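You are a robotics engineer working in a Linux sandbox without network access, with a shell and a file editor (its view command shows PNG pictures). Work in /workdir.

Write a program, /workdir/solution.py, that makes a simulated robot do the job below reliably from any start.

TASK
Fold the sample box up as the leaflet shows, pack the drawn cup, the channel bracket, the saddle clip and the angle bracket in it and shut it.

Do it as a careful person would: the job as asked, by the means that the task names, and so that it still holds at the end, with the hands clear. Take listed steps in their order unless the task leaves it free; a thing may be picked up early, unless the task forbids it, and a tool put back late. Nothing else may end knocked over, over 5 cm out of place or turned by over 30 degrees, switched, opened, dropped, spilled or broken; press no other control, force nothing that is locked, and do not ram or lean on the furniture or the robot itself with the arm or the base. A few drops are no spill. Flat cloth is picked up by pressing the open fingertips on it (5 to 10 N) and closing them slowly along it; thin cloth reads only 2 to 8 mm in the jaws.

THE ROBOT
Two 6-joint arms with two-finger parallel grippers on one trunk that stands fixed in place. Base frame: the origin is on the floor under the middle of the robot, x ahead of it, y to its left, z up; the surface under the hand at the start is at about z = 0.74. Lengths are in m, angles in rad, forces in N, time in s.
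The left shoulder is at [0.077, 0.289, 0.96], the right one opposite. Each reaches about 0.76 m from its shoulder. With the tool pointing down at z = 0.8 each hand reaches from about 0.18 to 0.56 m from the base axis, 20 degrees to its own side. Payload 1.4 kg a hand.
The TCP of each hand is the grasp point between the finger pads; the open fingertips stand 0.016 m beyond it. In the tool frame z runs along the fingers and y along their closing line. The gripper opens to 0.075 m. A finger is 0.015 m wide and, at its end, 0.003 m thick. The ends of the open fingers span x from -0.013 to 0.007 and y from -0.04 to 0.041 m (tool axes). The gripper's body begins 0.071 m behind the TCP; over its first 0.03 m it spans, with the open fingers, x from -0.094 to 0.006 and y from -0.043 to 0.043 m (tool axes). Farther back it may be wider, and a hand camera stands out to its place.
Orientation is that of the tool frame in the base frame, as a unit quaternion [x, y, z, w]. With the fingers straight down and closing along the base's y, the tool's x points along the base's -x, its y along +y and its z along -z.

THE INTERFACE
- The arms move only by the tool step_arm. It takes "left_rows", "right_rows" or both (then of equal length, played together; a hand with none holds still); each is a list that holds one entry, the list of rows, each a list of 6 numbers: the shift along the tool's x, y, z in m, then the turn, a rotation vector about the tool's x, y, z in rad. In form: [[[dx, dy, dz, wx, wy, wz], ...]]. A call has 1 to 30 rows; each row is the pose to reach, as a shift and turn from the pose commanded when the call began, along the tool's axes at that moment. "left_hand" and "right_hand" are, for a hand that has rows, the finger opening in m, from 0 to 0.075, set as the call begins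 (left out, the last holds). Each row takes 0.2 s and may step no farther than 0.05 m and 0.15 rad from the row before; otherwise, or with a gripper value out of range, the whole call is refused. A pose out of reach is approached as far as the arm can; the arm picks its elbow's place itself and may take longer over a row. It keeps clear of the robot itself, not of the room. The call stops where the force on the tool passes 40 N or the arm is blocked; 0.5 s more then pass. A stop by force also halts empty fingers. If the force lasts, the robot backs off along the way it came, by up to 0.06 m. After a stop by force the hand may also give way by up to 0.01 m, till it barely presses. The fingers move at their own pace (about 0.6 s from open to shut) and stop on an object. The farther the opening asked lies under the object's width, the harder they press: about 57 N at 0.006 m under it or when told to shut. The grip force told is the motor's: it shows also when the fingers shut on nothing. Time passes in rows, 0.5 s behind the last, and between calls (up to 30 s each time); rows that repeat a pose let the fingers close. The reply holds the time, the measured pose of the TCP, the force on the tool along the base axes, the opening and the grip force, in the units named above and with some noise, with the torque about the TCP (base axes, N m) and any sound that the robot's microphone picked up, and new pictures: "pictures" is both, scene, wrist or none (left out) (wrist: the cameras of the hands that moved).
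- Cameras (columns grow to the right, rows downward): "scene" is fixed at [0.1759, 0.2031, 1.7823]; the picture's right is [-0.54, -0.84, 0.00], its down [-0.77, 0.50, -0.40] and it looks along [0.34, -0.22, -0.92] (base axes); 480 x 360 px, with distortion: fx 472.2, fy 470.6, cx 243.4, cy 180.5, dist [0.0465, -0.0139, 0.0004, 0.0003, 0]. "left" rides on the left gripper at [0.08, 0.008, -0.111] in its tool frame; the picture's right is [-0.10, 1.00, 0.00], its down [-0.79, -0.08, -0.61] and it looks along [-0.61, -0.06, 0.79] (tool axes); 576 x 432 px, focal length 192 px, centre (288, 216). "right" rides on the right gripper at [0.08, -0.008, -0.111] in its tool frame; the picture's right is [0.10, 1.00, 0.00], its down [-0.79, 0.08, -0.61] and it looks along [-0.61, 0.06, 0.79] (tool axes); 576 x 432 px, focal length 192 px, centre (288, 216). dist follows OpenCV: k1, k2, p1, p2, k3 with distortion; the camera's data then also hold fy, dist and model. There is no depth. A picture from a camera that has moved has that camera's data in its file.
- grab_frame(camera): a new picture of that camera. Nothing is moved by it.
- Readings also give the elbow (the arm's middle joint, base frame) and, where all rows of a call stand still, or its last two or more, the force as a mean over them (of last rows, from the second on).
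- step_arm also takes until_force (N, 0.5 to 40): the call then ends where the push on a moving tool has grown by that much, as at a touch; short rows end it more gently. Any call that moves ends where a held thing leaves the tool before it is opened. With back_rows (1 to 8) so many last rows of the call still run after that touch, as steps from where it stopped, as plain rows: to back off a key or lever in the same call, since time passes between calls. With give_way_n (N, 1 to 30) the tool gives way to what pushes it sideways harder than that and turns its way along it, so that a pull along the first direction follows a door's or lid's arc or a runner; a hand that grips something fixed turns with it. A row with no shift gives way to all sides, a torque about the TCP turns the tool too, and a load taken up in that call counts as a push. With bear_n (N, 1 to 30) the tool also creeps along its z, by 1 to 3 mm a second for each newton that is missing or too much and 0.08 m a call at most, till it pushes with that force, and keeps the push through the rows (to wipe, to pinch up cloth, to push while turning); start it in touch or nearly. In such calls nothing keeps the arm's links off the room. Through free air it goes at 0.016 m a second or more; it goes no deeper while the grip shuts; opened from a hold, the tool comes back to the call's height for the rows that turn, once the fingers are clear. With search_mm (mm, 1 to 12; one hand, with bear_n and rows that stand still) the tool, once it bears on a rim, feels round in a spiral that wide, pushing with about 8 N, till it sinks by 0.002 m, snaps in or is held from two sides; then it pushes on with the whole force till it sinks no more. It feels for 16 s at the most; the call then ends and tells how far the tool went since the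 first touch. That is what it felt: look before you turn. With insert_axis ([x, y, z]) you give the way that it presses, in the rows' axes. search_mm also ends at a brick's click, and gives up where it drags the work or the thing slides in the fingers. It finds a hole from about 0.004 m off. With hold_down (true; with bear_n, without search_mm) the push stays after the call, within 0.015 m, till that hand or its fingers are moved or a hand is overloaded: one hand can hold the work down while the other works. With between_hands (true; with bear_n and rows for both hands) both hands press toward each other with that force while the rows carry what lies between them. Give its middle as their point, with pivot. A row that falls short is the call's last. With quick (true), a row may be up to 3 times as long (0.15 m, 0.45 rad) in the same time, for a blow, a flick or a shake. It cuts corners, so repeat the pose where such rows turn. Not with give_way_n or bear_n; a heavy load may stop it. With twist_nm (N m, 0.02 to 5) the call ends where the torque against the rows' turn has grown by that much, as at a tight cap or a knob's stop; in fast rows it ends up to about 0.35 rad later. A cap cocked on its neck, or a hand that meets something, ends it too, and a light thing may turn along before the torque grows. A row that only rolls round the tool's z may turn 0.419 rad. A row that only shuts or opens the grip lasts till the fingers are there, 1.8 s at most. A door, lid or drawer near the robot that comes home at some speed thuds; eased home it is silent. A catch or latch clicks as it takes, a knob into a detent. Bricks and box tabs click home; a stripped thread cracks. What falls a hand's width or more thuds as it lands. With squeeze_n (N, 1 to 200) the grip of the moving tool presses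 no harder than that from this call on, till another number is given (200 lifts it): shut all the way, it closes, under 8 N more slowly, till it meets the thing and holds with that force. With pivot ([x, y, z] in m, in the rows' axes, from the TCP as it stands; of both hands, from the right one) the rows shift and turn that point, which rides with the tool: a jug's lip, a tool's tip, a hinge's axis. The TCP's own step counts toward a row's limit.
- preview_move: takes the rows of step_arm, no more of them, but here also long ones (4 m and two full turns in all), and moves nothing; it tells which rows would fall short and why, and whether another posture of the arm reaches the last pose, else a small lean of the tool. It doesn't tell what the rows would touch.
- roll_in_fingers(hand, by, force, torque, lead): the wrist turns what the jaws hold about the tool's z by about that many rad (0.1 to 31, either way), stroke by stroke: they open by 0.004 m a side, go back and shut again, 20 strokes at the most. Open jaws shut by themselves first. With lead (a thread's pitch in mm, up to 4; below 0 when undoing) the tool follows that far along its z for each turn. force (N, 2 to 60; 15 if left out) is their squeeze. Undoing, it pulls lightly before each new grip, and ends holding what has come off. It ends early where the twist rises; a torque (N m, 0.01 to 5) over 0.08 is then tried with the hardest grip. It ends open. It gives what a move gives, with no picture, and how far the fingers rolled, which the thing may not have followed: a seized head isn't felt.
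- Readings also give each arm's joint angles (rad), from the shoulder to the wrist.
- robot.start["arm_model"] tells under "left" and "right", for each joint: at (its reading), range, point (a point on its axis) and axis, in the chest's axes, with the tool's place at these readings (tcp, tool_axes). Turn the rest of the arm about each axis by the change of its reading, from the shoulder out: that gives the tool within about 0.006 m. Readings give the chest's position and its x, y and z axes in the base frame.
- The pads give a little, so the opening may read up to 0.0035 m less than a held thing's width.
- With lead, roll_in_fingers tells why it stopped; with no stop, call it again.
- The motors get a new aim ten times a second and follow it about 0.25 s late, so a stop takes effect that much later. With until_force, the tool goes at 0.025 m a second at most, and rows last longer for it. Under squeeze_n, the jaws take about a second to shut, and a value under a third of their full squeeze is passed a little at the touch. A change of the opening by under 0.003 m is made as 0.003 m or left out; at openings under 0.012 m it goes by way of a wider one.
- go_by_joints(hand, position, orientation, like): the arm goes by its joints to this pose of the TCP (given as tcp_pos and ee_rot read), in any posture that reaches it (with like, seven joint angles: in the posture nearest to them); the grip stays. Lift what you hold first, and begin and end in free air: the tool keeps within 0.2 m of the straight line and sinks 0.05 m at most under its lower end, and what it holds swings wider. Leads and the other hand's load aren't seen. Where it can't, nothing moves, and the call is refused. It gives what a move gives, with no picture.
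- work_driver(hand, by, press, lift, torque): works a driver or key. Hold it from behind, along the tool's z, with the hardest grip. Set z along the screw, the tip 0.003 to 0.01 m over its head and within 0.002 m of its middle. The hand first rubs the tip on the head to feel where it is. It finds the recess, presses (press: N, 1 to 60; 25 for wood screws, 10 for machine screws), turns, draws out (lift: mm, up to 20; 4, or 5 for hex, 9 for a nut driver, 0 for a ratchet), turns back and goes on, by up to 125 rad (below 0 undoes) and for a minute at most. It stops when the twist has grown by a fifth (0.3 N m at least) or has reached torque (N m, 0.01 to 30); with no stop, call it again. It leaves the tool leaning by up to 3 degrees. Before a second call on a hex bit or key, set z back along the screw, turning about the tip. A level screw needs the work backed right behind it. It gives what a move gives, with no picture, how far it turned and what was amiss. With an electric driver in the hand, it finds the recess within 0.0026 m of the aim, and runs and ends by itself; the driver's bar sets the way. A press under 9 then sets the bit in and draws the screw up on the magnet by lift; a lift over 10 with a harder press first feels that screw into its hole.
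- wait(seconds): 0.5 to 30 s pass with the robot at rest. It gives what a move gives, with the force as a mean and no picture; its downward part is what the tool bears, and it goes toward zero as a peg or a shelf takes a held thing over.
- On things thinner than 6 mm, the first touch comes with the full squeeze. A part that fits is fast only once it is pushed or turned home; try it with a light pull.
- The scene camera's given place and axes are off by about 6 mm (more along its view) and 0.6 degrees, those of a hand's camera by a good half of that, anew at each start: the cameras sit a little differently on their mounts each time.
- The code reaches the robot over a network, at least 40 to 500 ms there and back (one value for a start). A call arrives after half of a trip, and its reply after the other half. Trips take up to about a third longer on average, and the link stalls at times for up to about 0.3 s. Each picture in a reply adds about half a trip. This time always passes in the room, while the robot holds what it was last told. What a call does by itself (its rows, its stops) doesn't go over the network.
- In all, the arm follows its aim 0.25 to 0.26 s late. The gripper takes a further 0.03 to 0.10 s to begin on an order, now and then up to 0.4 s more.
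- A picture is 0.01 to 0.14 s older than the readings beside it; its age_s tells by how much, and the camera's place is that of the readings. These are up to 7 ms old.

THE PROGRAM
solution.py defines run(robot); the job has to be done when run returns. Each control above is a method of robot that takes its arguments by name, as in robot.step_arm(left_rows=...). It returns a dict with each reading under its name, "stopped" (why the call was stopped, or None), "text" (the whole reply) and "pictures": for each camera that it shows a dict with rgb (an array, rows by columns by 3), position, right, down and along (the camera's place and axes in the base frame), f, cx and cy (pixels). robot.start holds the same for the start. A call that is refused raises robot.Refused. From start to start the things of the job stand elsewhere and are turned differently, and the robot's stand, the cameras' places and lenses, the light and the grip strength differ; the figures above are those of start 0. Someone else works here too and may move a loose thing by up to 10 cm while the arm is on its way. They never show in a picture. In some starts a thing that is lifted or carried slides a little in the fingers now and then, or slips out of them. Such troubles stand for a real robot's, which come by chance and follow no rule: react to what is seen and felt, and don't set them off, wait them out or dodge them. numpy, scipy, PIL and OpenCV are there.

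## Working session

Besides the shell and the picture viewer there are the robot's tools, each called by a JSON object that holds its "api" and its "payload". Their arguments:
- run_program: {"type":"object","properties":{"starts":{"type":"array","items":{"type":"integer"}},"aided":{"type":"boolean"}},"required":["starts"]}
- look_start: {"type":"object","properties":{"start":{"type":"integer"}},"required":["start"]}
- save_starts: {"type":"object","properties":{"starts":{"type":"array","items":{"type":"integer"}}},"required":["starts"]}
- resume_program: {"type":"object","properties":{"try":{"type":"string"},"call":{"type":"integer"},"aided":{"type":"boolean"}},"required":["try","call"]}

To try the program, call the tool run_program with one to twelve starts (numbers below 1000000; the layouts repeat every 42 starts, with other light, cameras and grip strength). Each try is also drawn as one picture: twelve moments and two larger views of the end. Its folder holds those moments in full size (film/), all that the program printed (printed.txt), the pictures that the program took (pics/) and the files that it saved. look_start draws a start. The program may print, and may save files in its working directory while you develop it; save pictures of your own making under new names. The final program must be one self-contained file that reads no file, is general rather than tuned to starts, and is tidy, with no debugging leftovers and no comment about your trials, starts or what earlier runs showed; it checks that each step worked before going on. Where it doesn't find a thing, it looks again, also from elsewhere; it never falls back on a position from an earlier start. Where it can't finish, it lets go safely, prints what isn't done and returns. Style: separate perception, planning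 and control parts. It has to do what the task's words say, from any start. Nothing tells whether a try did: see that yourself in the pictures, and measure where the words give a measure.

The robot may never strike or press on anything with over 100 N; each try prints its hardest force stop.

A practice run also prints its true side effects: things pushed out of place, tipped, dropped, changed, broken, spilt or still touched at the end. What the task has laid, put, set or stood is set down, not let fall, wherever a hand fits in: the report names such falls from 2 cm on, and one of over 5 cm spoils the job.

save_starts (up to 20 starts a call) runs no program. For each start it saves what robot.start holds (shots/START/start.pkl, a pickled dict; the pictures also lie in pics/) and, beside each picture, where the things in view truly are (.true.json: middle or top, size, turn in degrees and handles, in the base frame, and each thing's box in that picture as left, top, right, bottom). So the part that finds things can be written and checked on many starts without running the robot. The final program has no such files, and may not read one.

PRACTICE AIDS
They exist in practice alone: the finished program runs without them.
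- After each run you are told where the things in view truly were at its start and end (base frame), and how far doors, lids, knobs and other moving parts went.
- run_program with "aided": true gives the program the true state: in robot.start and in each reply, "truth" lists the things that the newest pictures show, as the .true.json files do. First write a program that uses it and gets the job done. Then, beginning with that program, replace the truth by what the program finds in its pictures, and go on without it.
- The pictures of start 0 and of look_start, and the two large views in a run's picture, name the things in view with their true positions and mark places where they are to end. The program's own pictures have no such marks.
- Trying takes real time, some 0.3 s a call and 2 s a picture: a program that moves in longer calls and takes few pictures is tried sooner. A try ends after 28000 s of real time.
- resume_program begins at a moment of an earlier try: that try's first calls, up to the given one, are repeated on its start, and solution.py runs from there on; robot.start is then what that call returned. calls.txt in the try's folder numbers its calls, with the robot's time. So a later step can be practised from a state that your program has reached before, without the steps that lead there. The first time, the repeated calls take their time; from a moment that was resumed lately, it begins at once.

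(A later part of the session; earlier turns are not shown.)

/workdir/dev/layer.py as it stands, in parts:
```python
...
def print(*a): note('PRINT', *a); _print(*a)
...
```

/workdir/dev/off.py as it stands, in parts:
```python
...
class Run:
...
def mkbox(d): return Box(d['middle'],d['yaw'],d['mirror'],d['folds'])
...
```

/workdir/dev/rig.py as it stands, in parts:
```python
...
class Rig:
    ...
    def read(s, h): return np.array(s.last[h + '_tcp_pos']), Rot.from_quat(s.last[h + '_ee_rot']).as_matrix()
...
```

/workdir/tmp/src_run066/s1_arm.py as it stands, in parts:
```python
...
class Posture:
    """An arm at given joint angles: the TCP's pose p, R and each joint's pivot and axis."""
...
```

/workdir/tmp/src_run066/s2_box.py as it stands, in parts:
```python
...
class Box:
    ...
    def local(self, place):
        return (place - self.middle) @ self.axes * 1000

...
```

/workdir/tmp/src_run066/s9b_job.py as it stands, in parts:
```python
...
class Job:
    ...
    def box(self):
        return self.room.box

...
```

```bash
cd /workdir; X=1 python3 tmp/lg.py 066_start22 l 440 503 fw wt iw ls rs lfe rfe | cut -c1-170; ls runs/066_start22/pics | tail -12
```

```text
440 w0 G -5,-63,52 at -4,-64,58 F 0,-2,-11 ft 1,2,15 g60 rot 0,0,0 ap57 sl0.76 | 93,61,15,82,81,110,111
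441 s12 G -5,-133,102 at -7,-131,102 F 0,0,0 ft 3,1,0 g60 rot 0,0,0 ap129 sl0.63 | 53,34,7,82,80,88,89
442 s4 G -8,-109,96 at -9,-109,96 F 0,0,0 ft -2,-2,0 g60 rot 0,0,0 ap128 sl0.59 | 53,34,7,82,80,88,89
443 w0 G -8,-109,96 at -9,-108,96 F 0,0,0 ft -3,-1,0 g60 rot 0,0,0 ap128 sl0.59 | 53,34,7,82,80,88,89
445 s5 G -6,-130,75 at -7,-131,73 F 0,0,0 ft 0,1,2 g36 rot 0,0,0 ap180 sl0.77 | 52,33,7,82,80,88,89
446 s11 G -6,-56,66 at -6,-59,69 F 0,0,0 ft -3,-2,3 g36 rot 0,0,0 ap112 sl0.79 | 91,46,10,82,80,97,98
447 s2 G -6,-83,56 at -7,-92,67 F 0,0,-2 ft -3,-5,6 g36 rot -1,0,0 ap94 sl0.63 | 92,46,19,82,81,101,99
448 s2 G -6,-83,49 at -7,-91,58 F 0,0,-6 ft 3,-2,14 g36 rot -1,0,0 ap90 sl0.67 | 92,41,49,82,81,99,97
449 s2 G -6,-83,41 at -7,-91,56 F 0,0,-10 ft 2,-3,20 g36 rot -1,0,0 ap89 sl0.68 | 91,41,55,82,82,98,97
450 s2 G -6,-83,33 at -8,-91,52 F 0,1,-14 ft 1,-7,26 g35 rot -1,0,0 ap88 sl0.69 | 91,36,72,83,82,96,95
451 s2 G -6,-83,25 at -10,-80,3 F 0,2,-14 ft 2,0,3 g36 rot 0,0,0 ap73 sl0.84 | 88,72,75,88,88,89,89
452 s4 G -6,-83,25 at -10,-80,3 F 0,1,-5 ft 2,0,-2 g36 rot 0,0,0 ap74 sl0.84 | 88,71,75,88,88,89,89
453 s4 G -6,-82,21 at -9,-82,3 F 0,1,0 ft 0,0,0 g25 rot -1,1,0 ap75 sl0.83 STOP 89,70,92,88,88,90,90
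454 s3 G -6,-82,21 at -10,-83,3 F 0,1,0 ft 2,2,-4 g25 rot 0,1,0 ap81 sl0.83 | 89,69,92,88,88,90,90
455 s3 G -6,-82,17 at -9,-81,4 F 0,0,0 ft 0,0,1 g15 rot 0,1,0 ap79 sl0.83 STOP 89,71,103,88,88,90,90
456 s3 G -6,-82,17 at -9,-81,5 F 0,0,0 ft -2,0,-2 g15 rot 0,1,0 ap85 sl0.83 | 89,71,103,88,88,90,90
457 s6 G -6,-79,17 at -8,-79,5 F 0,0,0 ft 6,11,-4 g10 rot -3,0,-2 ap96 sl0.92 | 90,66,114,88,88,90,90
458 s4 G -6,-77,17 at -11,-80,6 F 0,0,0 ft -2,-2,-3 g8 rot 0,1,-2 ap89 sl0.84 | 90,67,113,88,88,90,90
459 s4 G -6,-77,17 at -10,-80,6 F 0,0,0 ft -3,-1,-4 g9 rot 0,1,-2 ap89 sl0.84 | 90,67,113,88,88,90,90
460 s6 G -6,-77,8 at -9,-80,4 F 0,0,-10 ft 0,0,11 g9 rot 0,1,-2 ap89 sl0.84 | 90,67,113,88,88,90,90
461 s3 G -9,-80,4 at -9,-80,4 F 0,0,-4 ft 3,1,6 g9 rot 0,0,-1 ap89 sl0.85 | 90,67,113,88,88,90,90
462 s3 G -9,-80,4 at -9,-82,2 F 0,0,-4 ft 2,0,4 g30 rot -1,0,-1 ap90 sl0.87 | 89,63,107,88,88,90,90
463 s5 G -9,-80,84 at -8,-80,85 F 0,0,0 ft -2,-1,-1 g30 rot 0,0,0 ap111 sl0.61 | 53,40,66,87,80,88,87
464 s3 G -9,-89,111 at -8,-89,111 F 0,0,0 ft 0,1,0 g30 rot 0,0,0 ap128 sl0.52 | 53,40,66,87,80,88,87
465 g0 G -9,-89,111 at -8,-89,112 F 0,0,0 ft 1,1,-1 g30 rot 0,0,0 ap128 sl0.52 | 53,40,66,87,80,88,87
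466 w0 G -9,-89,111 at -8,-89,111 F 0,0,0 ft 0,1,-1 g30 rot 0,0,0 ap128 sl0.52 | 53,40,66,87,80,88,87
468 w0 G -9,-89,111 at -8,-89,112 F 0,0,0 ft 1,0,-1 g30 rot 0,0,0 ap128 sl0.52 | 53,40,66,87,80,88,87
470 s7 G -15,-91,69 at -16,-91,66 F 0,0,0 ft 0,0,1 g36 rot 0,0,0 ap140 sl0.97 | 53,40,66,87,80,88,87
471 s8 G -14,-62,37 at -14,-61,50 F 0,0,0 ft -3,-4,8 g36 rot 2,0,-1 ap106 sl0.99 | 82,41,69,87,92,89,130
472 s3 G -15,-85,25 at -16,-90,39 F 0,0,-2 ft -2,-5,10 g36 rot 1,1,-1 ap101 sl0.95 | 84,41,68,87,92,89,130
473 s3 G -15,-85,25 at -16,-89,43 F 0,3,-9 ft 1,-9,21 g36 rot 1,1,-1 ap98 sl0.84 | 85,40,68,87,93,89,130
474 s2 G -15,-85,25 at -17,-86,48 F 0,4,-14 ft -3,-11,26 g36 rot 2,1,0 ap85 sl0.72 | 86,38,70,87,93,89,130
475 s1 G -15,-85,25 at -17,-85,48 F 0,5,-14 ft -2,-9,25 g36 rot 2,2,0 ap84 sl0.72 | 87,38,70,87,93,89,130
476 s1 G -15,-85,25 at -17,-84,48 F 0,5,-14 ft -1,-8,24 g36 rot 2,2,0 ap84 sl0.72 | 88,37,70,87,93,89,130
477 s1 G -15,-85,25 at -17,-84,48 F 0,6,-14 ft -2,-10,25 g36 rot 2,2,0 ap83 sl0.71 | 88,37,70,87,93,89,130
478 s8 G -16,-66,48 at -15,-64,48 F 0,0,0 ft 1,-1,-1 g46 rot 1,0,0 ap77 sl0.72 | 87,36,72,87,91,89,125
479 s5 G -15,-67,118 at -15,-68,117 F 0,0,0 ft 0,0,-2 g46 rot 0,0,0 ap102 sl0.48 | 53,36,66,87,80,88,89
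480 s0 G -15,-67,118 at -15,-68,116 F 0,0,0 ft 0,0,-1 g46 rot 0,0,0 ap96 sl0.48 | 53,36,66,87,80,88,89
481 s0 G -15,-67,118 at -15,-68,116 F 0,0,0 ft 0,0,-2 g46 rot 0,0,0 ap108 sl0.48 | 53,36,66,87,80,88,89
482 s13 G -89,-367,170 at -85,-369,172 F 0,0,0 ft -3,2,-3 g46 rot -1,-1,0 ap414 sl0.65 | 53,36,66,87,80,88,89
483 s0 G -89,-367,170 at -86,-369,173 F 0,0,0 ft 0,1,-1 g46 rot -1,-1,0 ap554 sl0.65 | 53,36,66,87,80,88,89
484 g0 G -89,-367,170 at -86,-369,173 F 0,0,0 ft 0,1,-1 g46 rot -1,-1,0 ap563 sl0.65 | 53,36,66,87,80,88,89
485 s0 G -89,-367,170 at -85,-369,173 F 0,0,0 ft 0,1,0 g46 rot -1,-1,0 ap397 sl0.65 | 53,36,66,87,80,88,89
486 w0 G -89,-367,170 at -85,-369,173 F 0,0,0 ft -1,1,-1 g46 rot -1,-1,0 ap397 sl0.65 | 53,36,66,87,80,88,89
488 s0 G -89,-367,170 at -85,-369,173 F 0,0,0 ft 0,1,-1 g46 rot -1,-1,0 ap395 sl0.65 | 53,36,66,87,80,88,89
489 s0 G -89,-367,170 at -85,-369,173 F 0,0,0 ft 0,0,-2 g46 rot -1,-1,0 ap402 sl0.65 | 53,36,66,87,80,88,89
490 s0 G -89,-367,170 at -85,-369,173 F 0,0,0 ft 1,1,-1 g46 rot -1,-1,0 ap403 sl0.65 | 53,36,66,87,80,88,89
491 s0 G -89,-367,170 at -85,-369,173 F 0,0,0 ft -1,1,0 g46 rot -1,-1,0 ap403 sl0.65 | 53,36,66,87,80,88,89
492 s0 G -89,-367,170 at -85,-370,173 F 0,0,0 ft 0,1,-2 g46 rot -1,-1,0 ap409 sl0.65 | 53,36,66,87,80,88,89
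493 s12 G -9,-93,111 at -10,-92,110 F 0,0,0 ft -2,-2,0 g46 rot 0,0,0 ap123 sl0.52 | 53,36,66,87,80,88,89
494 w0 G -9,-93,111 at -9,-92,110 F 0,0,0 ft -4,-1,0 g46 rot 0,0,0 ap123 sl0.53 | 53,36,66,87,80,88,89
496 s7 G -8,-97,77 at -10,-96,77 F 0,0,0 ft 1,0,1 g36 rot 0,0,0 ap151 sl0.92 | 53,36,66,87,80,88,89
497 s9 G -7,-58,45 at -9,-56,52 F 0,0,0 ft -4,-1,4 g36 rot 1,0,-1 ap106 sl1.01 | 84,41,66,87,90,89,125
498 s2 G -8,-86,25 at -9,-85,38 F 0,0,-2 ft -2,-4,9 g36 rot 1,1,-1 ap99 sl0.94 | 87,41,66,87,92,89,130
499 s2 G -8,-86,25 at -10,-84,42 F 0,1,-7 ft -3,-6,16 g36 rot 2,1,-1 ap96 sl0.83 | 88,41,66,87,93,89,130
500 s3 G -8,-86,25 at -10,-83,46 F 0,2,-14 ft -3,-6,25 g36 rot 3,2,0 ap84 sl0.71 | 88,40,66,87,93,89,130
501 s1 G -8,-86,25 at -10,-83,47 F 0,3,-14 ft -1,-6,25 g36 rot 3,2,0 ap83 sl0.71 | 89,40,66,87,93,90,130
502 s1 G -8,-86,25 at -11,-82,46 F 0,3,-14 ft -1,-6,25 g36 rot 3,2,0 ap83 sl0.71 | 89,40,66,87,93,90,130
503 s1 G -8,-86,25 at -11,-82,46 F 0,3,-14 ft -1,-7,23 g36 rot 2,2,0 ap82 sl0.71 | 90,40,66,87,93,90,130
461_left.json
461_left.png
492_left.json
492_left.png
516_left.json
516_left.png
518_scene.json
518_scene.png
537_right.json
537_right.png
545_left.json
545_left.png
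```

```bash
cd /workdir; X=1 python3 tmp/lg.py 066_start25 r 396 448 fw wt iw ls rs lfe rfe | cut -c1-170
```

```text
396 s4 G -8,-109,96 at -10,-110,95 F 0,0,0 ft -3,-1,-1 g60 rot 0,0,0 ap131 sl0.58 | 52,49,10,82,86,88,89
397 w0 G -8,-109,96 at -10,-109,95 F 0,0,0 ft -2,-2,0 g60 rot 0,0,0 ap131 sl0.58 | 52,49,10,82,86,88,89
399 s5 G -4,-118,81 at -5,-117,80 F 0,0,0 ft 0,0,2 g36 rot 0,0,0 ap172 sl0.73 | 52,49,10,82,86,88,89
400 s10 G -4,-57,64 at -4,-59,65 F 0,0,0 ft -3,-2,2 g36 rot 0,0,0 ap114 sl0.77 | 83,64,12,82,86,91,89
401 s2 G -4,-85,54 at -4,-86,57 F 0,0,-2 ft -2,-2,4 g36 rot 0,0,0 ap90 sl0.66 | 90,70,16,85,86,102,95
402 s2 G -4,-85,47 at -5,-85,50 F 0,0,-3 ft -1,-2,5 g36 rot 0,0,0 ap86 sl0.68 | 91,79,18,88,88,102,96
403 s2 G -4,-85,40 at -5,-86,45 F 0,0,-4 ft -1,-1,8 g36 rot 0,0,0 ap85 sl0.70 | 91,84,23,90,89,99,95
404 s2 G -4,-85,33 at -3,-83,31 F 0,0,-6 ft 1,0,6 g36 rot -1,0,0 ap81 sl0.75 | 91,98,30,90,90,93,93
405 s2 G -4,-85,25 at -2,-81,22 F 0,0,-5 ft 1,1,4 g36 rot -1,0,0 ap79 sl0.78 | 90,98,38,90,90,92,92
406 s1 G -4,-85,25 at -3,-81,22 F 0,-1,-4 ft 1,1,5 g36 rot -1,0,0 ap79 sl0.78 | 90,98,38,90,90,92,92
407 s3 G -4,-84,21 at -3,-82,19 F 0,-1,-3 ft 0,3,4 g26 rot 0,0,0 ap84 sl0.79 | 90,98,53,90,90,91,91
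408 s3 G -4,-84,17 at -3,-81,19 F 0,-2,-2 ft 0,3,6 g20 rot -1,0,0 ap89 sl0.79 | 89,94,67,90,90,90,90
409 s6 G -4,-81,17 at -2,-76,21 F 0,0,0 ft 5,7,1 g11 rot 1,-1,0 ap102 sl0.86 | 90,69,109,88,89,90,90
410 s4 G -4,-79,17 at -3,-78,21 F 0,0,0 ft -5,0,3 g9 rot -1,0,0 ap94 sl0.79 | 90,71,109,88,89,90,90
411 s4 G -4,-79,17 at -3,-77,21 F 0,0,0 ft -3,0,1 g9 rot -1,0,0 ap93 sl0.79 | 90,71,109,88,89,90,90
412 s6 G -4,-79,8 at -3,-77,19 F 0,0,-10 ft 2,0,19 g9 rot 0,0,0 ap92 sl0.79 | 90,71,109,88,89,90,90
413 s4 G -4,-79,8 at -4,-77,18 F 0,0,-15 ft 1,0,23 g9 rot 0,0,0 ap92 sl0.79 | 90,71,109,88,89,90,90
414 s4 G -4,-79,8 at -3,-78,18 F 0,0,-20 ft 0,-1,28 g9 rot 0,0,0 ap93 sl0.79 | 90,72,108,88,89,90,90
415 s4 G -4,-79,8 at -6,-79,13 F 0,0,-25 ft 0,0,31 g9 rot 0,1,0 ap93 sl0.79 | 90,73,108,88,89,90,90
416 s8 G -6,-79,14 at -3,-76,20 F 0,0,-4 ft 2,1,7 g9 rot -1,0,0 ap92 sl0.80 | 90,73,107,88,89,90,90
417 s3 G -6,-79,14 at -9,-81,13 F 0,0,-4 ft 0,0,0 g30 rot 0,0,0 ap94 sl0.81 | 90,70,109,88,89,90,90
418 s5 G -6,-79,94 at -6,-81,91 F 0,0,0 ft 1,0,-2 g30 rot 0,0,0 ap117 sl0.57 | 90,70,109,88,89,90,90
419 s3 G -7,-91,111 at -6,-92,111 F 0,0,0 ft 0,1,-1 g30 rot 0,0,0 ap134 sl0.50 | 90,70,108,88,88,90,90
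420 w0 G -7,-91,111 at -6,-92,111 F 0,0,0 ft 0,0,-2 g30 rot 0,0,0 ap134 sl0.50 | 90,70,108,88,88,90,90
422 s2 G -2,-76,84 at 2,-78,86 F 0,0,0 ft 0,0,0 g0 rot 0,-1,0 ap119 sl0.58 | 90,70,108,88,88,90,90
423 s1 G -2,-76,64 at -2,-79,63 F 0,0,0 ft 0,-1,2 g0 rot 0,0,0 ap107 sl0.64 | 90,70,108,88,88,90,90
424 s1 G -2,-76,64 at -4,-76,63 F 0,0,0 ft 3,1,-2 g0 rot 0,0,0 ap105 sl0.64 | 90,70,108,88,88,90,90
425 s1 G -2,-76,64 at 0,-73,63 F 0,0,0 ft 1,1,-1 g0 rot 0,0,0 ap103 sl0.65 | 90,70,108,88,88,90,90
426 s1 G -2,-76,64 at -1,-76,64 F 0,0,0 ft 0,1,-1 g0 rot 0,0,0 ap105 sl0.64 | 90,70,108,88,88,90,90
427 s7 G -2,-76,54 at 0,-76,54 F 0,0,-10 ft 0,0,13 g0 rot 0,0,0 ap101 sl0.68 | 90,70,108,88,88,90,90
428 s8 G -2,-76,54 at 0,-77,53 F 0,0,-18 ft 2,1,22 g0 rot 0,0,0 ap100 sl0.68 | 90,70,108,88,88,90,90
429 s8 G -2,-76,54 at 0,-77,52 F 0,0,-25 ft -2,0,27 g0 rot 0,0,0 ap101 sl0.68 | 90,70,108,88,88,90,90
430 s7 G -2,-76,54 at -3,-78,49 F 0,0,-30 ft 1,1,30 g0 rot 1,0,0 ap100 sl0.68 | 90,70,108,88,88,90,90
431 s12 G -2,-76,94 at 0,-78,94 F 0,0,0 ft -1,-1,-2 g0 rot 0,0,0 ap122 sl0.54 | 90,70,108,88,88,90,90
432 s3 G -10,-88,111 at -11,-90,112 F 0,0,0 ft 0,-1,0 g0 rot 0,0,0 ap142 sl0.51 | 90,70,108,88,88,90,90
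433 w0 G -10,-88,111 at -11,-90,112 F 0,0,0 ft 0,1,1 g0 rot 0,0,0 ap142 sl0.51 | 90,70,108,88,88,90,90
435 s2 G 1,-76,84 at 2,-78,82 F 0,0,0 ft 0,0,-1 g0 rot 0,0,0 ap115 sl0.57 | 90,70,108,88,88,90,90
436 s1 G 1,-76,64 at 1,-77,62 F 0,0,0 ft 0,-1,0 g0 rot 0,0,0 ap105 sl0.64 | 90,70,108,88,88,90,90
437 s1 G 1,-76,64 at -1,-77,64 F 0,0,0 ft 1,-1,-2 g0 rot 0,1,0 ap106 sl0.63 | 90,70,108,88,88,90,90
438 s1 G 1,-76,64 at 3,-73,64 F 0,0,0 ft 5,1,-2 g0 rot 0,-1,0 ap103 sl0.64 | 90,70,107,88,88,90,90
439 s1 G 1,-76,64 at -2,-74,63 F 0,0,0 ft 3,1,-2 g0 rot 0,0,0 ap103 sl0.64 | 90,70,107,88,88,90,90
440 s7 G 1,-76,54 at 0,-75,55 F 0,0,-10 ft -2,1,13 g0 rot 0,0,0 ap100 sl0.67 | 90,70,107,88,88,90,90
441 s8 G 1,-76,54 at 0,-75,54 F 0,0,-18 ft -1,0,20 g0 rot 0,0,0 ap100 sl0.67 | 90,70,107,88,88,90,90
442 s8 G 1,-76,54 at -1,-75,52 F 0,0,-25 ft 0,-1,26 g0 rot 0,0,0 ap99 sl0.67 | 90,70,107,88,88,90,90
443 s7 G 1,-76,54 at -3,-76,48 F 0,0,-30 ft 1,1,32 g0 rot 0,1,0 ap98 sl0.68 | 90,70,107,88,88,90,90
444 s12 G 1,-76,94 at 1,-75,93 F 0,0,0 ft 1,1,-1 g0 rot 0,0,0 ap120 sl0.54 | 90,70,107,88,88,90,90
445 s3 G -7,-88,111 at -8,-85,111 F 0,0,0 ft 3,2,0 g0 rot 0,0,0 ap138 sl0.51 | 90,70,107,88,88,90,90
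446 w0 G -7,-88,111 at -10,-86,110 F 0,0,0 ft 2,1,0 g0 rot 0,0,0 ap138 sl0.51 | 90,70,107,88,88,90,90
447 w0 G -7,-88,111 at -10,-86,110 F 0,0,0 ft 3,0,0 g0 rot 0,0,0 ap138 sl0.51 | 90,70,107,88,88,90,90
```

```bash
cd /workdir; cat > tmp/ro.py <<'E'
import sys,glob
exec(open('/workdir/dev/off.py').read())
for d in sys.argv[1:]:
    r=Run(d); notes=open(r.dir+'/notes.txt').read().split('\n')
    c0=int(notes[0][1:].split()[0]) if 'find the' not in notes[0] and 'survey' not in notes[0] else 0
    marks=[(int(l[1:].split()[0]),l.split()[2]) for l in notes if l.startswith('[') and len(l.split())>2 and l.split()[2] in('roll_over','press_rim')]
    for a,what in marks:
        T={}; out=[]
        lk=[l for l in r.dump['looks'] if l[0]+c0<=a]; box=mkbox(lk[-1][4]); hand='right' if box.mirror>0 else 'left'
        for i,(n,kw,rep) in enumerate(r.log):
            for t in rep.get('truth') or []: T[t['name']]=t
            if i+c0+1<=a: continue
            if n=='grab_frame': break
            if hand+'_joint angles' not in rep: continue
            goal,point,err=rep['arms'][hand]; P=Posture(hand,np.delete(rep[hand+'_joint angles'],2)+err); p=box.local(P.p+P.R@point)
            f=[round(T['sample box '+n]['now']) for n in ('front wall','wall top','inner wall')]
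            g=rep[hand+'_finger_gap']*1000; F=goal[2][2]
            s=f"{f[1]}/{f[2]}"
            if (g<17 or F<-6 or 'click' in str(rep.get('heard'))): out.append(s+f" g{g:.1f}z{p[2]:.0f}F{-F:.0f}"+('*'*str(rep.get('heard')).count('click')))
        print(d[:3],d[9:],what[:4],' '.join(out),'END',f)
E
python3 tmp/ro.py $(ls runs | grep -E "06[246]_start") | cut -c1-330
```

```text
062 0 roll 98/30 g36.4z33F7 69/111 g10.1z22F-0 76/104 g8.6z21F-0 76/104 g9.0z22F-0 80/100 g9.4z19F10** 84/96 g9.4z7F15 84/96 g9.4z7F4 END [90, 84, 96]
062 0 roll 84/96 g36.4z51F13 84/96 g36.4z51F14 84/96 g36.4z50F14 84/96 g36.4z50F14 84/96 g36.4z50F14 END [90, 84, 96]
062 0 pres 84/96 g0.0z82F-0 84/96 g0.0z62F-0 84/96 g0.0z63F-0 84/96 g0.0z64F-0 84/95 g0.0z54F10 87/92 g0.0z53F18 92/88 g0.0z51F25 95/85 g0.0z49F30 95/85 g0.0z95F-0 95/85 g0.0z112F-0 END [90, 95, 85]
062 0 pres 95/85 g0.0z82F-0 95/85 g0.0z63F-0 95/85 g0.0z64F-0 95/85 g0.0z64F-0 95/85 g0.0z64F-0 95/85 g0.0z53F10 95/85 g0.0z53F18 95/84 g0.0z52F25 95/84 g0.0z48F30 95/84 g0.0z94F-0 95/84 g0.0z110F-0 END [90, 95, 84]
062 1 roll 69/110 g10.1z21F-0 76/104 g8.6z21F-0 76/104 g9.1z21F-0 80/101 g9.1z18F10 80/100 g9.1z17F15** 85/96 g9.4z2F20 85/96 g9.2z3F4 END [90, 84, 95]
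062 13 roll 98/33 g36.5z28F7 69/110 g10.2z22F-0 76/104 g8.6z21F-0 76/104 g9.3z21F-0 80/100 g9.3z18F10** 82/98 g9.3z14F15 84/96 g9.3z4F20 84/96 g9.0z4F4 END [90, 83, 96]
062 16 roll 69/109 g10.8z22F-0 72/109 g8.6z22F-0 72/108 g9.1z22F-0 80/100 g9.2z20F10** 81/99 g9.2z16F15 84/97 g9.4z8F20 84/97 g9.1z8F4 END [90, 83, 96]
062 16 roll 83/96 g16.1z17F-0 80/100 g9.9z17F-0 84/97 g8.6z17F-0 84/97 g9.2z17F-0 84/97 g9.2z15F10 84/97 g9.2z14F15 86/95 g9.4z6F20 86/95 g9.1z7F4 END [90, 85, 94]
062 16 roll 85/94 g16.1z18F-0 82/98 g10.0z18F-0 85/96 g8.6z18F-0 85/96 g9.2z18F-0 85/96 g9.2z16F10 85/96 g9.2z16F15 88/93 g9.5z5F20 88/93 g9.1z5F4 END [89, 87, 92]
062 16 roll 87/93 g36.0z50F12 86/93 g35.9z3F14 86/93 g16.1z8F-0 85/96 g9.7z9F-0 86/95 g8.5z9F-0 86/95 g9.1z9F-0 86/95 g9.1z7F10 86/95 g9.1z8F4 END [90, 85, 94]
062 16 roll 85/94 g36.0z51F12 85/94 g36.4z50F14 85/94 g36.4z50F14 85/94 g36.3z50F14 85/94 g36.3z50F14 END [90, 85, 94]
062 2 roll 69/110 g10.4z20F-0 75/105 g8.5z20F-0 75/105 g9.1z20F-0 80/100 g9.1z17F10** 81/99 g9.4z10F15 82/98 g9.1z-0F20 82/98 g9.1z1F4 END [90, 82, 97]
062 3 roll 97/32 g35.7z33F7 71/108 g10.1z20F-0 76/104 g8.4z20F-0 77/104 g9.1z20F-0 80/100 g9.1z17F10** 80/100 g9.1z15F15 83/98 g9.5z8F20 83/98 g9.1z9F4 END [90, 82, 97]
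062 6 roll 98/26 g35.7z40F6 98/32 g35.7z30F6 71/110 g9.7z22F-0 75/106 g8.4z22F-0 75/106 g9.0z22F-0 80/100 g9.0z19F10** 83/98 g9.5z6F15 83/98 g9.2z8F4 END [90, 82, 97]
064 11 roll 59/41 g35.2z53F7 95/50 g35.9z15F11 67/113 g9.2z17F-0 71/109 g8.5z16F-0 71/109 g9.0z16F-0 73/108 g9.0z14F10 81/100 g9.4z9F15** 81/100 g9.2z10F4 END [90, 80, 99]
064 13 roll 87/56 g36.2z18F10 70/110 g9.9z19F-0 74/106 g8.6z19F-0 74/106 g9.0z18F-0 80/101 g9.3z16F10** 80/101 g9.3z14F15 83/98 g9.3z6F20 83/98 g9.0z7F4 END [90, 82, 97]
064 16 roll 68/110 g10.8z21F-0 77/103 g8.7z21F-0 77/103 g9.2z21F-0 81/99 g9.2z19F10** 81/99 g9.4z16F15 83/97 g9.4z5F20 83/97 g9.1z5F4 END [90, 83, 96]
064 18 roll 98/34 g36.1z27F8 67/112 g10.1z20F-0 73/107 g8.4z20F-0 73/107 g9.0z19F-0 80/100 g9.2z17F10** 81/100 g9.2z9F15 82/99 g9.0z1F20 82/99 g9.0z3F4 END [90, 82, 98]
064 2 roll 96/44 g36.5z20F9 66/113 g9.8z19F-0 72/108 g8.4z18F-0 72/108 g9.0z18F-0 80/100 g9.4z14F10** 82/99 g9.2z5F15 82/99 g9.2z7F4 END [90, 81, 98]
064 21 roll 95/44 g36.4z22F9 68/112 g9.8z22F-0 74/106 g8.4z21F-0 74/106 g9.1z21F-0 79/102 g9.1z18F10 80/100 g9.1z16F15** 82/99 g9.5z8F20 82/99 g9.1z10F4 END [90, 81, 98]
064 23 roll 96/46 g36.0z20F9 69/110 g9.8z20F-0 76/105 g8.4z20F-0 76/105 g9.1z20F-0 80/101 g9.1z16F10 80/100 g9.1z15F15** 81/100 g9.4z11F20 84/97 g9.4z1F25 84/97 g9.1z4F4 END [90, 83, 96]
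064 26 roll 69/110 g10.3z21F-0 75/105 g8.7z20F-0 75/105 g9.1z20F-0 80/100 g9.1z19F10** 80/100 g9.1z18F15 82/98 g9.1z10F20 84/96 g9.1z1F25 84/96 g9.1z2F4 END [90, 84, 95]
064 31 roll 69/109 g10.5z22F-0 78/103 g8.7z21F-0 78/103 g8.7z21F-0 78/103 g8.7z19F10 78/103 g8.7z18F15 78/102 g8.7z18F20 78/102 g8.7z15F25 78/102 g8.7z21F4 END [90, 79, 100]
064 31 pres 79/100 g0.0z83F-0 79/100 g0.0z63F-0 81/98 g0.0z52F10** 84/95 g0.0z50F18 85/95 g0.0z94F-0 85/95 g0.0z109F-0 85/95 g0.0z109F-0 END [90, 85, 95]
064 4 roll 98/28 g35.5z39F6 98/33 g35.7z28F7 69/109 g10.5z23F-0 78/103 g8.7z21F-0 78/103 g9.2z22F-0 81/100 g9.2z19F10** 81/99 g9.4z16F15 84/96 g9.4z6F20 84/96 g9.2z7F4 END [90, 84, 95]
064 41 roll 98/36 g36.3z28F8 68/110 g10.7z21F-0 77/104 g8.9z21F-0 77/104 g9.2z21F-0 81/100 g9.2z19F10** 81/100 g9.2z19F15 85/95 g9.6z1F20 85/95 g9.2z1F4 END [90, 84, 95]
064 7 roll 98/33 g36.0z27F7 69/109 g10.8z22F-0 72/108 g8.6z22F-0 72/108 g8.6z22F-0 72/108 g8.6z20F10 72/108 g8.6z20F15 73/107 g8.6z19F20 74/106 g8.6z15F25 74/106 g8.9z21F4 END [90, 76, 103]
064 7 pres 76/103 g0.0z84F-0 76/103 g0.0z62F-0 76/103 g0.0z65F-0 81/98 g0.0z53F10** 82/97 g0.0z53F18 83/96 g0.0z93F-0 83/96 g0.0z110F-0 83/96 g0.0z110F-0 END [90, 83, 96]
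066 10 roll 98/31 g36.0z28F8 68/112 g10.2z21F-0 74/106 g8.5z20F-0 74/106 g9.2z20F-0 80/100 g9.2z18F10** 85/96 g9.2z3F15 85/96 g9.2z3F4 END [90, 84, 95]
066 12 roll 69/110 g10.1z22F-0 76/104 g8.8z22F-0 76/104 g9.1z22F-0 81/99 g9.5z13F10** 83/97 g9.5z3F15 83/97 g9.1z4F4 END [90, 82, 97]
066 14 roll 96/38 g35.6z25F8 69/110 g10.3z23F-0 76/104 g8.6z23F-0 76/104 g9.0z23F-0 81/100 g9.2z19F10** 82/98 g9.2z13F15 84/96 g9.2z4F20 84/96 g9.0z5F4 END [90, 84, 96]
066 15 roll 70/109 g10.4z21F-0 73/107 g8.7z21F-0 73/107 g9.0z21F-0 80/100 g9.3z18F10** 80/100 g9.3z17F15 82/98 g9.3z8F20 82/98 g9.0z9F4 END [90, 82, 97]
066 17 roll 68/111 g10.4z22F-0 75/105 g8.6z21F-0 76/105 g9.0z21F-0 79/101 g9.4z19F10 80/100 g9.4z17F15** 83/97 g9.4z1F20 83/97 g9.4z2F4 END [90, 83, 96]
066 19 roll 68/112 g9.7z21F-0 75/105 g8.6z21F-0 76/105 g9.0z21F-0 80/101 g9.0z20F10 80/101 g9.0z19F15** 84/96 g9.2z3F20 84/96 g9.2z3F4 END [90, 84, 95]
066 20 roll 68/111 g10.5z21F-0 76/104 g8.6z21F-0 76/104 g9.0z21F-0 80/100 g9.2z19F10** 83/98 g9.2z10F15 85/96 g9.2z3F20 85/96 g9.0z2F4 END [90, 84, 95]
066 22 roll 41/49 g35.7z58F6 41/55 g35.5z56F10 36/72 g35.4z52F14 72/75 g36.4z3F14 71/103 g15.1z4F-0 71/103 g15.1z5F-0 66/114 g9.5z5F-0 67/113 g8.4z6F-0 67/113 g8.9z6F-0 67/113 g8.9z4F10 67/113 g8.9z4F4 END [53, 40, 66]
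066 22 roll 40/68 g36.2z43F9 38/70 g36.0z48F14 38/70 g35.8z48F14 37/70 g36.0z48F14 37/70 g36.0z48F14 END [53, 36, 66]
066 22 roll 41/66 g36.0z42F7 40/66 g35.8z46F14 40/66 g35.8z47F14 40/66 g35.8z46F14 40/66 g35.8z46F14 END [53, 39, 66]
066 24 roll 69/111 g10.0z22F-0 75/105 g8.6z22F-0 75/105 g9.2z22F-0 80/100 g9.2z20F10** 80/100 g9.2z18F15 84/96 g9.2z1F20 84/96 g9.2z2F4 END [90, 84, 95]
066 25 roll 98/30 g35.8z31F6 69/109 g10.6z21F-0 71/109 g8.7z21F-0 71/109 g8.7z21F-0 71/109 g8.7z19F10 71/109 g8.7z18F15 72/108 g8.7z18F20 73/108 g8.7z13F25 73/107 g8.7z20F4 END [90, 70, 108]
066 25 pres 70/108 g0.0z86F-0 70/108 g0.0z63F-0 70/108 g0.0z63F-0 70/108 g0.0z63F-0 70/108 g0.0z64F-0 70/108 g0.0z54F10 70/108 g0.0z53F18 70/108 g0.0z52F25 70/108 g0.0z49F30 70/108 g0.0z94F-0 70/108 g0.0z112F-0 70/108 g0.0z112F-0 END [90, 70, 108]
066 25 pres 70/108 g0.0z82F-0 70/108 g0.0z62F-0 70/108 g0.0z64F-0 70/107 g0.0z64F-0 70/107 g0.0z63F-0 70/107 g0.0z55F10 70/107 g0.0z54F18 70/107 g0.0z52F25 70/107 g0.0z48F30 70/107 g0.0z93F-0 70/107 g0.0z111F-0 70/107 g0.0z110F-0 70/107 g0.0z110F-0 END [90, 70, 107]
066 27 roll 72/107 g10.2z21F-0 78/102 g8.4z20F-0 78/102 g9.0z20F-0 82/98 g9.3z11F10** 84/96 g9.3z3F15 84/96 g9.3z3F4 END [90, 84, 95]
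066 37 roll 98/37 g36.4z23F9 81/85 g16.9z19F0 70/110 g9.7z21F-0 76/105 g8.6z20F-0 76/105 g9.0z20F-0 78/102 g9.0z17F10 80/100 g9.0z17F15** 84/97 g9.4z2F20 84/97 g9.4z3F4 END [90, 83, 96]
```

```bash
cd /workdir; cat > tmp/ro2.py <<'E'
import sys,glob
exec(open('/workdir/dev/off.py').read())
for d in sys.argv[1:]:
    r=Run(d); notes=open(r.dir+'/notes.txt').read().split('\n')
    marks=[int(l[1:].split()[0]) for l in notes if l.startswith('[') and len(l.split())>2 and l.split()[2] in('roll_over',)]
    for a in marks[:1]:
        out=[]
        lk=[l for l in r.dump['looks'] if l[0]<=a]; box=mkbox(lk[-1][4]); hand='right' if box.mirror>0 else 'left'
        for i,(n,kw,rep) in enumerate(r.log):
            if i+1<=a: continue
            if n=='grab_frame': break
            g=rep[hand+'_finger_gap']*1000
            if g<12: out.append(f"{'S' if kw.get('squeeze_n') else ''}g{g:.1f}N{rep[hand+'_grasp_force']:.0f}")
        print(d,*out)
E
python3 tmp/ro2.py $(ls runs | grep -E "06[46]_start") | cut -c1-200
```

```text
064_start11 g9.2N60 g8.5N59 Sg9.0N15 g9.0N16 g9.4N12 g9.2N12
064_start13 g9.9N52 g8.6N50 Sg9.0N13 g9.3N13 g9.3N14 g9.3N14 g9.0N13
064_start16 g10.8N51 g8.7N41 Sg9.2N12 g9.2N12 g9.4N14 g9.4N13 g9.1N13
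064_start18 g10.1N60 g8.4N59 Sg9.0N15 g9.2N12 g9.2N12 g9.0N11 g9.0N10
064_start2 g9.8N60 g8.4N60 Sg9.0N15 g9.4N12 g9.2N11 g9.2N10
064_start21 g9.8N53 g8.4N50 Sg9.1N14 g9.1N14 g9.1N14 g9.5N15 g9.1N13
064_start23 g9.8N53 g8.4N53 Sg9.1N13 g9.1N14 g9.1N14 g9.4N15 g9.4N14 g9.1N13
064_start26 g10.3N52 g8.7N44 Sg9.1N14 g9.1N14 g9.1N14 g9.1N15 g9.1N14 g9.1N14
064_start31 g10.5N50 g8.7N39 Sg8.7N40 g8.7N40 g8.7N40 g8.7N39 g8.7N40 g8.7N40
064_start4 g10.5N49 g8.7N39 Sg9.2N13 g9.2N12 g9.4N14 g9.4N13 g9.2N12
064_start41 g10.7N60 g8.9N48 Sg9.2N15 g9.2N15 g9.2N15 g9.6N12 g9.2N9
064_start7 g10.8N45 g8.6N35 Sg8.6N35 g8.6N35 g8.6N36 g8.6N35 g8.6N35 g8.9N35
066_start10 g10.2N56 g8.5N56 Sg9.2N14 g9.2N15 g9.2N10 g9.2N9
066_start12 g10.1N56 g8.8N48 Sg9.1N14 g9.5N10 g9.5N10 g9.1N9
066_start14 g10.3N53 g8.6N44 Sg9.0N13 g9.2N14 g9.2N14 g9.2N14 g9.0N14
066_start15 g10.4N52 g8.7N42 Sg9.0N13 g9.3N14 g9.3N14 g9.3N15 g9.0N13
066_start17 g10.4N52 g8.6N43 Sg9.0N14 g9.4N14 g9.4N15 g9.4N9 g9.4N10
066_start19 g9.7N60 g8.6N59 Sg9.0N15 g9.0N16 g9.0N16 g9.2N11 g9.2N11
066_start20 g10.5N54 g8.6N46 Sg9.0N14 g9.2N14 g9.2N14 g9.2N14 g9.0N14
066_start22 g9.5N57 g8.4N57 Sg8.9N15 g8.9N15 g8.9N15
066_start24 g10.0N57 g8.6N48 Sg9.2N14 g9.2N15 g9.2N15 g9.2N10 g9.2N10
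066_start25 g10.6N45 g8.7N35 Sg8.7N36 g8.7N35 g8.7N36 g8.7N36 g8.7N35 g8.7N36
066_start27 g10.2N59 g8.4N59 Sg9.0N15 g9.3N10 g9.3N11 g9.3N11
066_start37 g9.7N60 g8.6N60 Sg9.0N16 g9.0N16 g9.0N16 g9.4N12 g9.4N10
```

```bash
cd /workdir; cat > tmp/ro3.py <<'E'
import sys,glob
exec(open('/workdir/dev/off.py').read())
for d in sys.argv[1:]:
    r=Run(d); notes=open(r.dir+'/notes.txt').read().split('\n')
    if 'find the' not in notes[0]: continue
    M=lambda w:[int(l[1:].split()[0]) for l in notes if l.startswith('[') and len(l.split())>2 and l.split()[2]==w]
    if not M('roll_over'): continue
    cr,ro=M('crease_rim')[0],M('roll_over')[0]; T={}; S={}; mx={}; po=M('push_over')
    te=M('turn_ear')[0]; Fm=0
    for i,(n,kw,rep) in enumerate(r.log):
        for t in rep.get('truth') or []: T[t['name']]=t
        g=lambda n:round(T['sample box '+n]['now'])
        lk=[l for l in r.dump['looks'] if l[0]<=cr]; mir=mkbox(lk[-1][4]).mirror
        near,far=('left','right') if mir>0 else ('right','left')
        if i+1 in(te,cr,ro): S[i+1]=(g(near+' side'),g(far+' side'),g(near+' front ear'),g(far+' front ear'),g('front wall'),g('wall top'),g('inner wall'))
        if i<te and 'sample box left side' in T:
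            for s in (near,far): mx[s]=max(mx.get(s,0),g(s+' side'))
        if cr<i<ro and 'arms' in rep:
            mx['rim']=max(mx.get('rim',0),g('wall top')); mx['in']=max(mx.get('in',0),g('inner wall')); Fm=max(Fm,np.linalg.norm(rep['arms']['right' if mir>0 else 'left'][0][2]))
    print(d[:3],d[9:].ljust(2),'npush',len([p for p in po if p<te]),'max',mx[near],mx[far],'sides',S[te][:2],'before',S[cr][:4],'rim max',mx['rim'],mx['in'],'F%.0f'%Fm,'calls',ro-cr,'->',S[ro][4:])
E
python3 tmp/ro3.py $(ls runs | grep -E "06[0246]_start") | cut -c1-200;  python3 tmp/lg.py 066_start22 l 424 440 fw wt iw ls rs lfe rfe | cut -c1-170
```

```text
424 s4 G -5,-117,64 at -7,-118,62 F 0,2,0 ft 0,-3,-2 g60 | 50,20,12,83,80,88,88
425 s4 G -5,-99,71 at -7,-98,72 F 0,2,0 ft -3,-3,0 g60 | 68,18,11,83,80,88,88
426 s4 G -5,-79,73 at -7,-79,75 F 0,2,-1 ft -2,-3,0 g60 | 83,18,10,83,80,88,88
427 s1 G -5,-79,73 at -8,-79,74 F 0,2,-1 ft -2,-4,2 g60 | 83,18,10,83,80,88,88
428 s3 G -5,-73,70 at -7,-69,73 F 0,3,-1 ft -4,-3,2 g60 | 91,18,10,83,80,92,92
429 s3 G -5,-67,65 at -6,-70,70 F 0,2,-1 ft -2,-4,2 g60 | 91,19,10,83,80,96,94
430 s2 G -5,-66,64 at -6,-68,68 F 0,3,-3 ft -3,-5,4 g60 | 92,22,11,83,80,107,101
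431 s2 G -5,-65,62 at -6,-67,68 F 0,3,-4 ft -2,-5,6 g60 | 92,23,11,82,80,107,102
432 s2 G -5,-65,62 at -6,-66,67 F 0,4,-6 ft -2,-5,8 g60 | 93,27,13,82,80,115,107
433 s2 G -5,-64,60 at -6,-63,64 F 0,4,-8 ft -1,-3,10 g60 | 94,34,15,82,80,121,110
434 s2 G -5,-63,57 at -6,-62,61 F 0,2,-9 ft 0,-2,10 g60 | 94,44,15,81,80,119,111
435 s2 G -5,-63,55 at -6,-63,59 F 0,1,-10 ft 0,0,13 g60 | 93,56,15,81,80,112,110
436 s2 G -5,-63,52 at -5,-64,58 F 0,-1,-11 ft 1,1,16 g60 | 93,59,15,81,81,110,110
437 s2 G -5,-63,52 at -5,-64,58 F 0,-2,-11 ft 1,2,16 g60 | 93,59,15,81,81,110,111
438 s2 G -5,-63,52 at -5,-64,58 F 0,-2,-11 ft 3,1,15 g60 | 93,59,15,81,81,110,111
439 s2 G -5,-63,52 at -4,-64,58 F 0,-2,-11 ft 1,1,16 g60 | 93,60,15,81,81,110,111
440 w0 G -5,-63,52 at -4,-64,58 F 0,-2,-11 ft 1,2,15 g60 | 93,61,15,82,81,110,111Traceback (most recent call last):
  File "/workdir/tmp/ro3.py", line 17, in <module>
    for s in (near,far): mx[s]=max(mx.get(s,0),g(s+' side'))
                                               ~^^^^^^^^^^^
  File "/workdir/tmp/ro3.py", line 12, in <lambda>
    g=lambda n:round(T['sample box '+n]['now'])
                     ~^^^^^^^^^^^^^^^^^
KeyError: 'sample box right side'
```

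```bash
cd /workdir; sed -i "s/g=lambda n:round(T\['sample box '+n\]\['now'\])/g=lambda n:round(T.get('sample box '+n,{'now':0})['now'])/" tmp/ro3.py; python3 tmp/ro3.py $(ls runs | grep -E "06[0246]_start") | cut -c1-200; grep -h -A1 "push_over" runs/06[46]_start*/notes.txt | grep -E "look" | grep -oE "(ns|fs)=[0-9]+\([0-9]+\)" | sort | tr '\n' ' '
```

```text
062 0  npush 2 max 144 143 sides (84, 84) before (85, 83, 88, 89) rim max 94 30 F11 calls 29 -> (52, 50, 14)
062 1  npush 2 max 141 147 sides (82, 87) before (83, 87, 89, 89) rim max 95 10 F8 calls 21 -> (51, 53, 2)
062 13 npush 2 max 141 144 sides (83, 85) before (83, 84, 88, 89) rim max 74 24 F7 calls 25 -> (51, 41, 11)
062 16 npush 2 max 142 148 sides (84, 87) before (83, 83, 88, 89) rim max 91 24 F11 calls 27 -> (52, 51, 11)
062 2  npush 2 max 139 145 sides (82, 86) before (82, 85, 88, 89) rim max 85 28 F10 calls 26 -> (52, 47, 14)
062 3  npush 2 max 143 145 sides (84, 86) before (84, 86, 89, 89) rim max 89 33 F8 calls 25 -> (51, 49, 17)
062 6  npush 2 max 145 143 sides (85, 85) before (85, 83, 89, 88) rim max 91 22 F11 calls 26 -> (52, 50, 11)
064 11 npush 2 max 139 142 sides (82, 84) before (82, 83, 89, 89) rim max 70 26 F11 calls 30 -> (52, 38, 12)
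064 13 npush 2 max 138 140 sides (81, 83) before (81, 82, 89, 89) rim max 70 27 F11 calls 29 -> (52, 38, 13)
064 16 npush 2 max 141 147 sides (83, 87) before (83, 86, 88, 89) rim max 87 24 F10 calls 24 -> (52, 49, 12)
064 18 npush 2 max 142 143 sides (84, 85) before (84, 83, 89, 89) rim max 75 26 F11 calls 26 -> (52, 42, 12)
064 2  npush 2 max 140 141 sides (82, 83) before (83, 82, 88, 89) rim max 75 32 F11 calls 52 -> (52, 42, 16)
064 21 npush 2 max 141 140 sides (84, 83) before (84, 82, 89, 89) rim max 74 30 F11 calls 32 -> (53, 42, 15)
064 23 npush 2 max 141 142 sides (82, 84) before (83, 82, 88, 89) rim max 74 28 F8 calls 26 -> (51, 40, 14)
064 26 npush 3 max 141 160 sides (83, 89) before (83, 89, 89, 88) rim max 86 24 F7 calls 22 -> (51, 48, 11)
064 31 npush 2 max 142 143 sides (84, 85) before (84, 84, 89, 89) rim max 88 21 F10 calls 26 -> (52, 49, 10)
064 4  npush 2 max 144 146 sides (84, 86) before (85, 84, 88, 89) rim max 95 23 F9 calls 26 -> (51, 53, 11)
064 41 npush 2 max 139 142 sides (82, 84) before (82, 83, 88, 88) rim max 77 26 F11 calls 52 -> (52, 43, 11)
064 7  npush 2 max 143 144 sides (84, 84) before (84, 84, 89, 88) rim max 79 19 F11 calls 27 -> (52, 43, 9)
066 10 npush 2 max 141 143 sides (83, 84) before (83, 84, 89, 89) rim max 86 19 F11 calls 26 -> (52, 48, 9)
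066 12 npush 2 max 141 147 sides (83, 87) before (83, 86, 88, 89) rim max 79 36 F9 calls 26 -> (51, 44, 18)
066 14 npush 2 max 140 144 sides (83, 85) before (83, 84, 89, 89) rim max 65 32 F10 calls 29 -> (52, 36, 16)
066 15 npush 2 max 141 147 sides (83, 87) before (83, 86, 89, 89) rim max 79 31 F8 calls 26 -> (52, 44, 16)
066 17 npush 2 max 142 147 sides (83, 86) before (83, 84, 88, 89) rim max 84 22 F8 calls 26 -> (51, 46, 11)
066 19 npush 2 max 140 147 sides (83, 87) before (83, 87, 89, 89) rim max 86 24 F8 calls 23 -> (51, 48, 11)
066 20 npush 3 max 149 148 sides (88, 87) before (88, 87, 89, 88) rim max 97 24 F9 calls 26 -> (51, 55, 12)
066 22 npush 2 max 138 147 sides (80, 86) before (80, 83, 88, 88) rim max 61 15 F11 calls 30 -> (53, 34, 7)
066 24 npush 3 max 140 160 sides (83, 90) before (83, 87, 89, 89) rim max 83 26 F8 calls 25 -> (51, 46, 12)
066 25 npush 2 max 140 145 sides (82, 86) before (82, 84, 88, 89) rim max 88 21 F10 calls 25 -> (52, 49, 10)
066 27 npush 3 max 148 146 sides (87, 86) before (88, 84, 89, 89) rim max 87 24 F10 calls 25 -> (52, 48, 12)
066 37 npush 2 max 142 143 sides (84, 84) before (84, 85, 89, 89) rim max 88 27 F11 calls 26 -> (52, 49, 13)
fs=75(76) fs=75(78) fs=81(83) fs=82(83) fs=82(83) fs=82(84) fs=82(84) fs=83(84) fs=83(84) fs=83(84) fs=83(85) fs=83(85) fs=84(85) fs=84(86) fs=85(85) fs=85(86) fs=85(86) fs=85(86) fs=85(87) fs=85(87) fs=85(87) fs=86(86) fs=86(87) fs=86(87) fs=94(89) fs=94(95) fs=94(95) ns=79(79) ns=80(79) ns=81(80) ns=82(81) ns=82(82) ns=82(82) ns=83(82) ns=83(83) ns=83(83) ns=84(82) ns=84(82) ns=84(83) ns=84(83) ns=84(83) ns=84(83) ns=84(83) ns=84(83) ns=84(83) ns=84(84) ns=84(84) ns=85(84) ns=85(84) ns=85(84) ns=85(84) ns=87(82) ns=87(82) ns=87(82) ns=87(88) ns=87(88) 
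```

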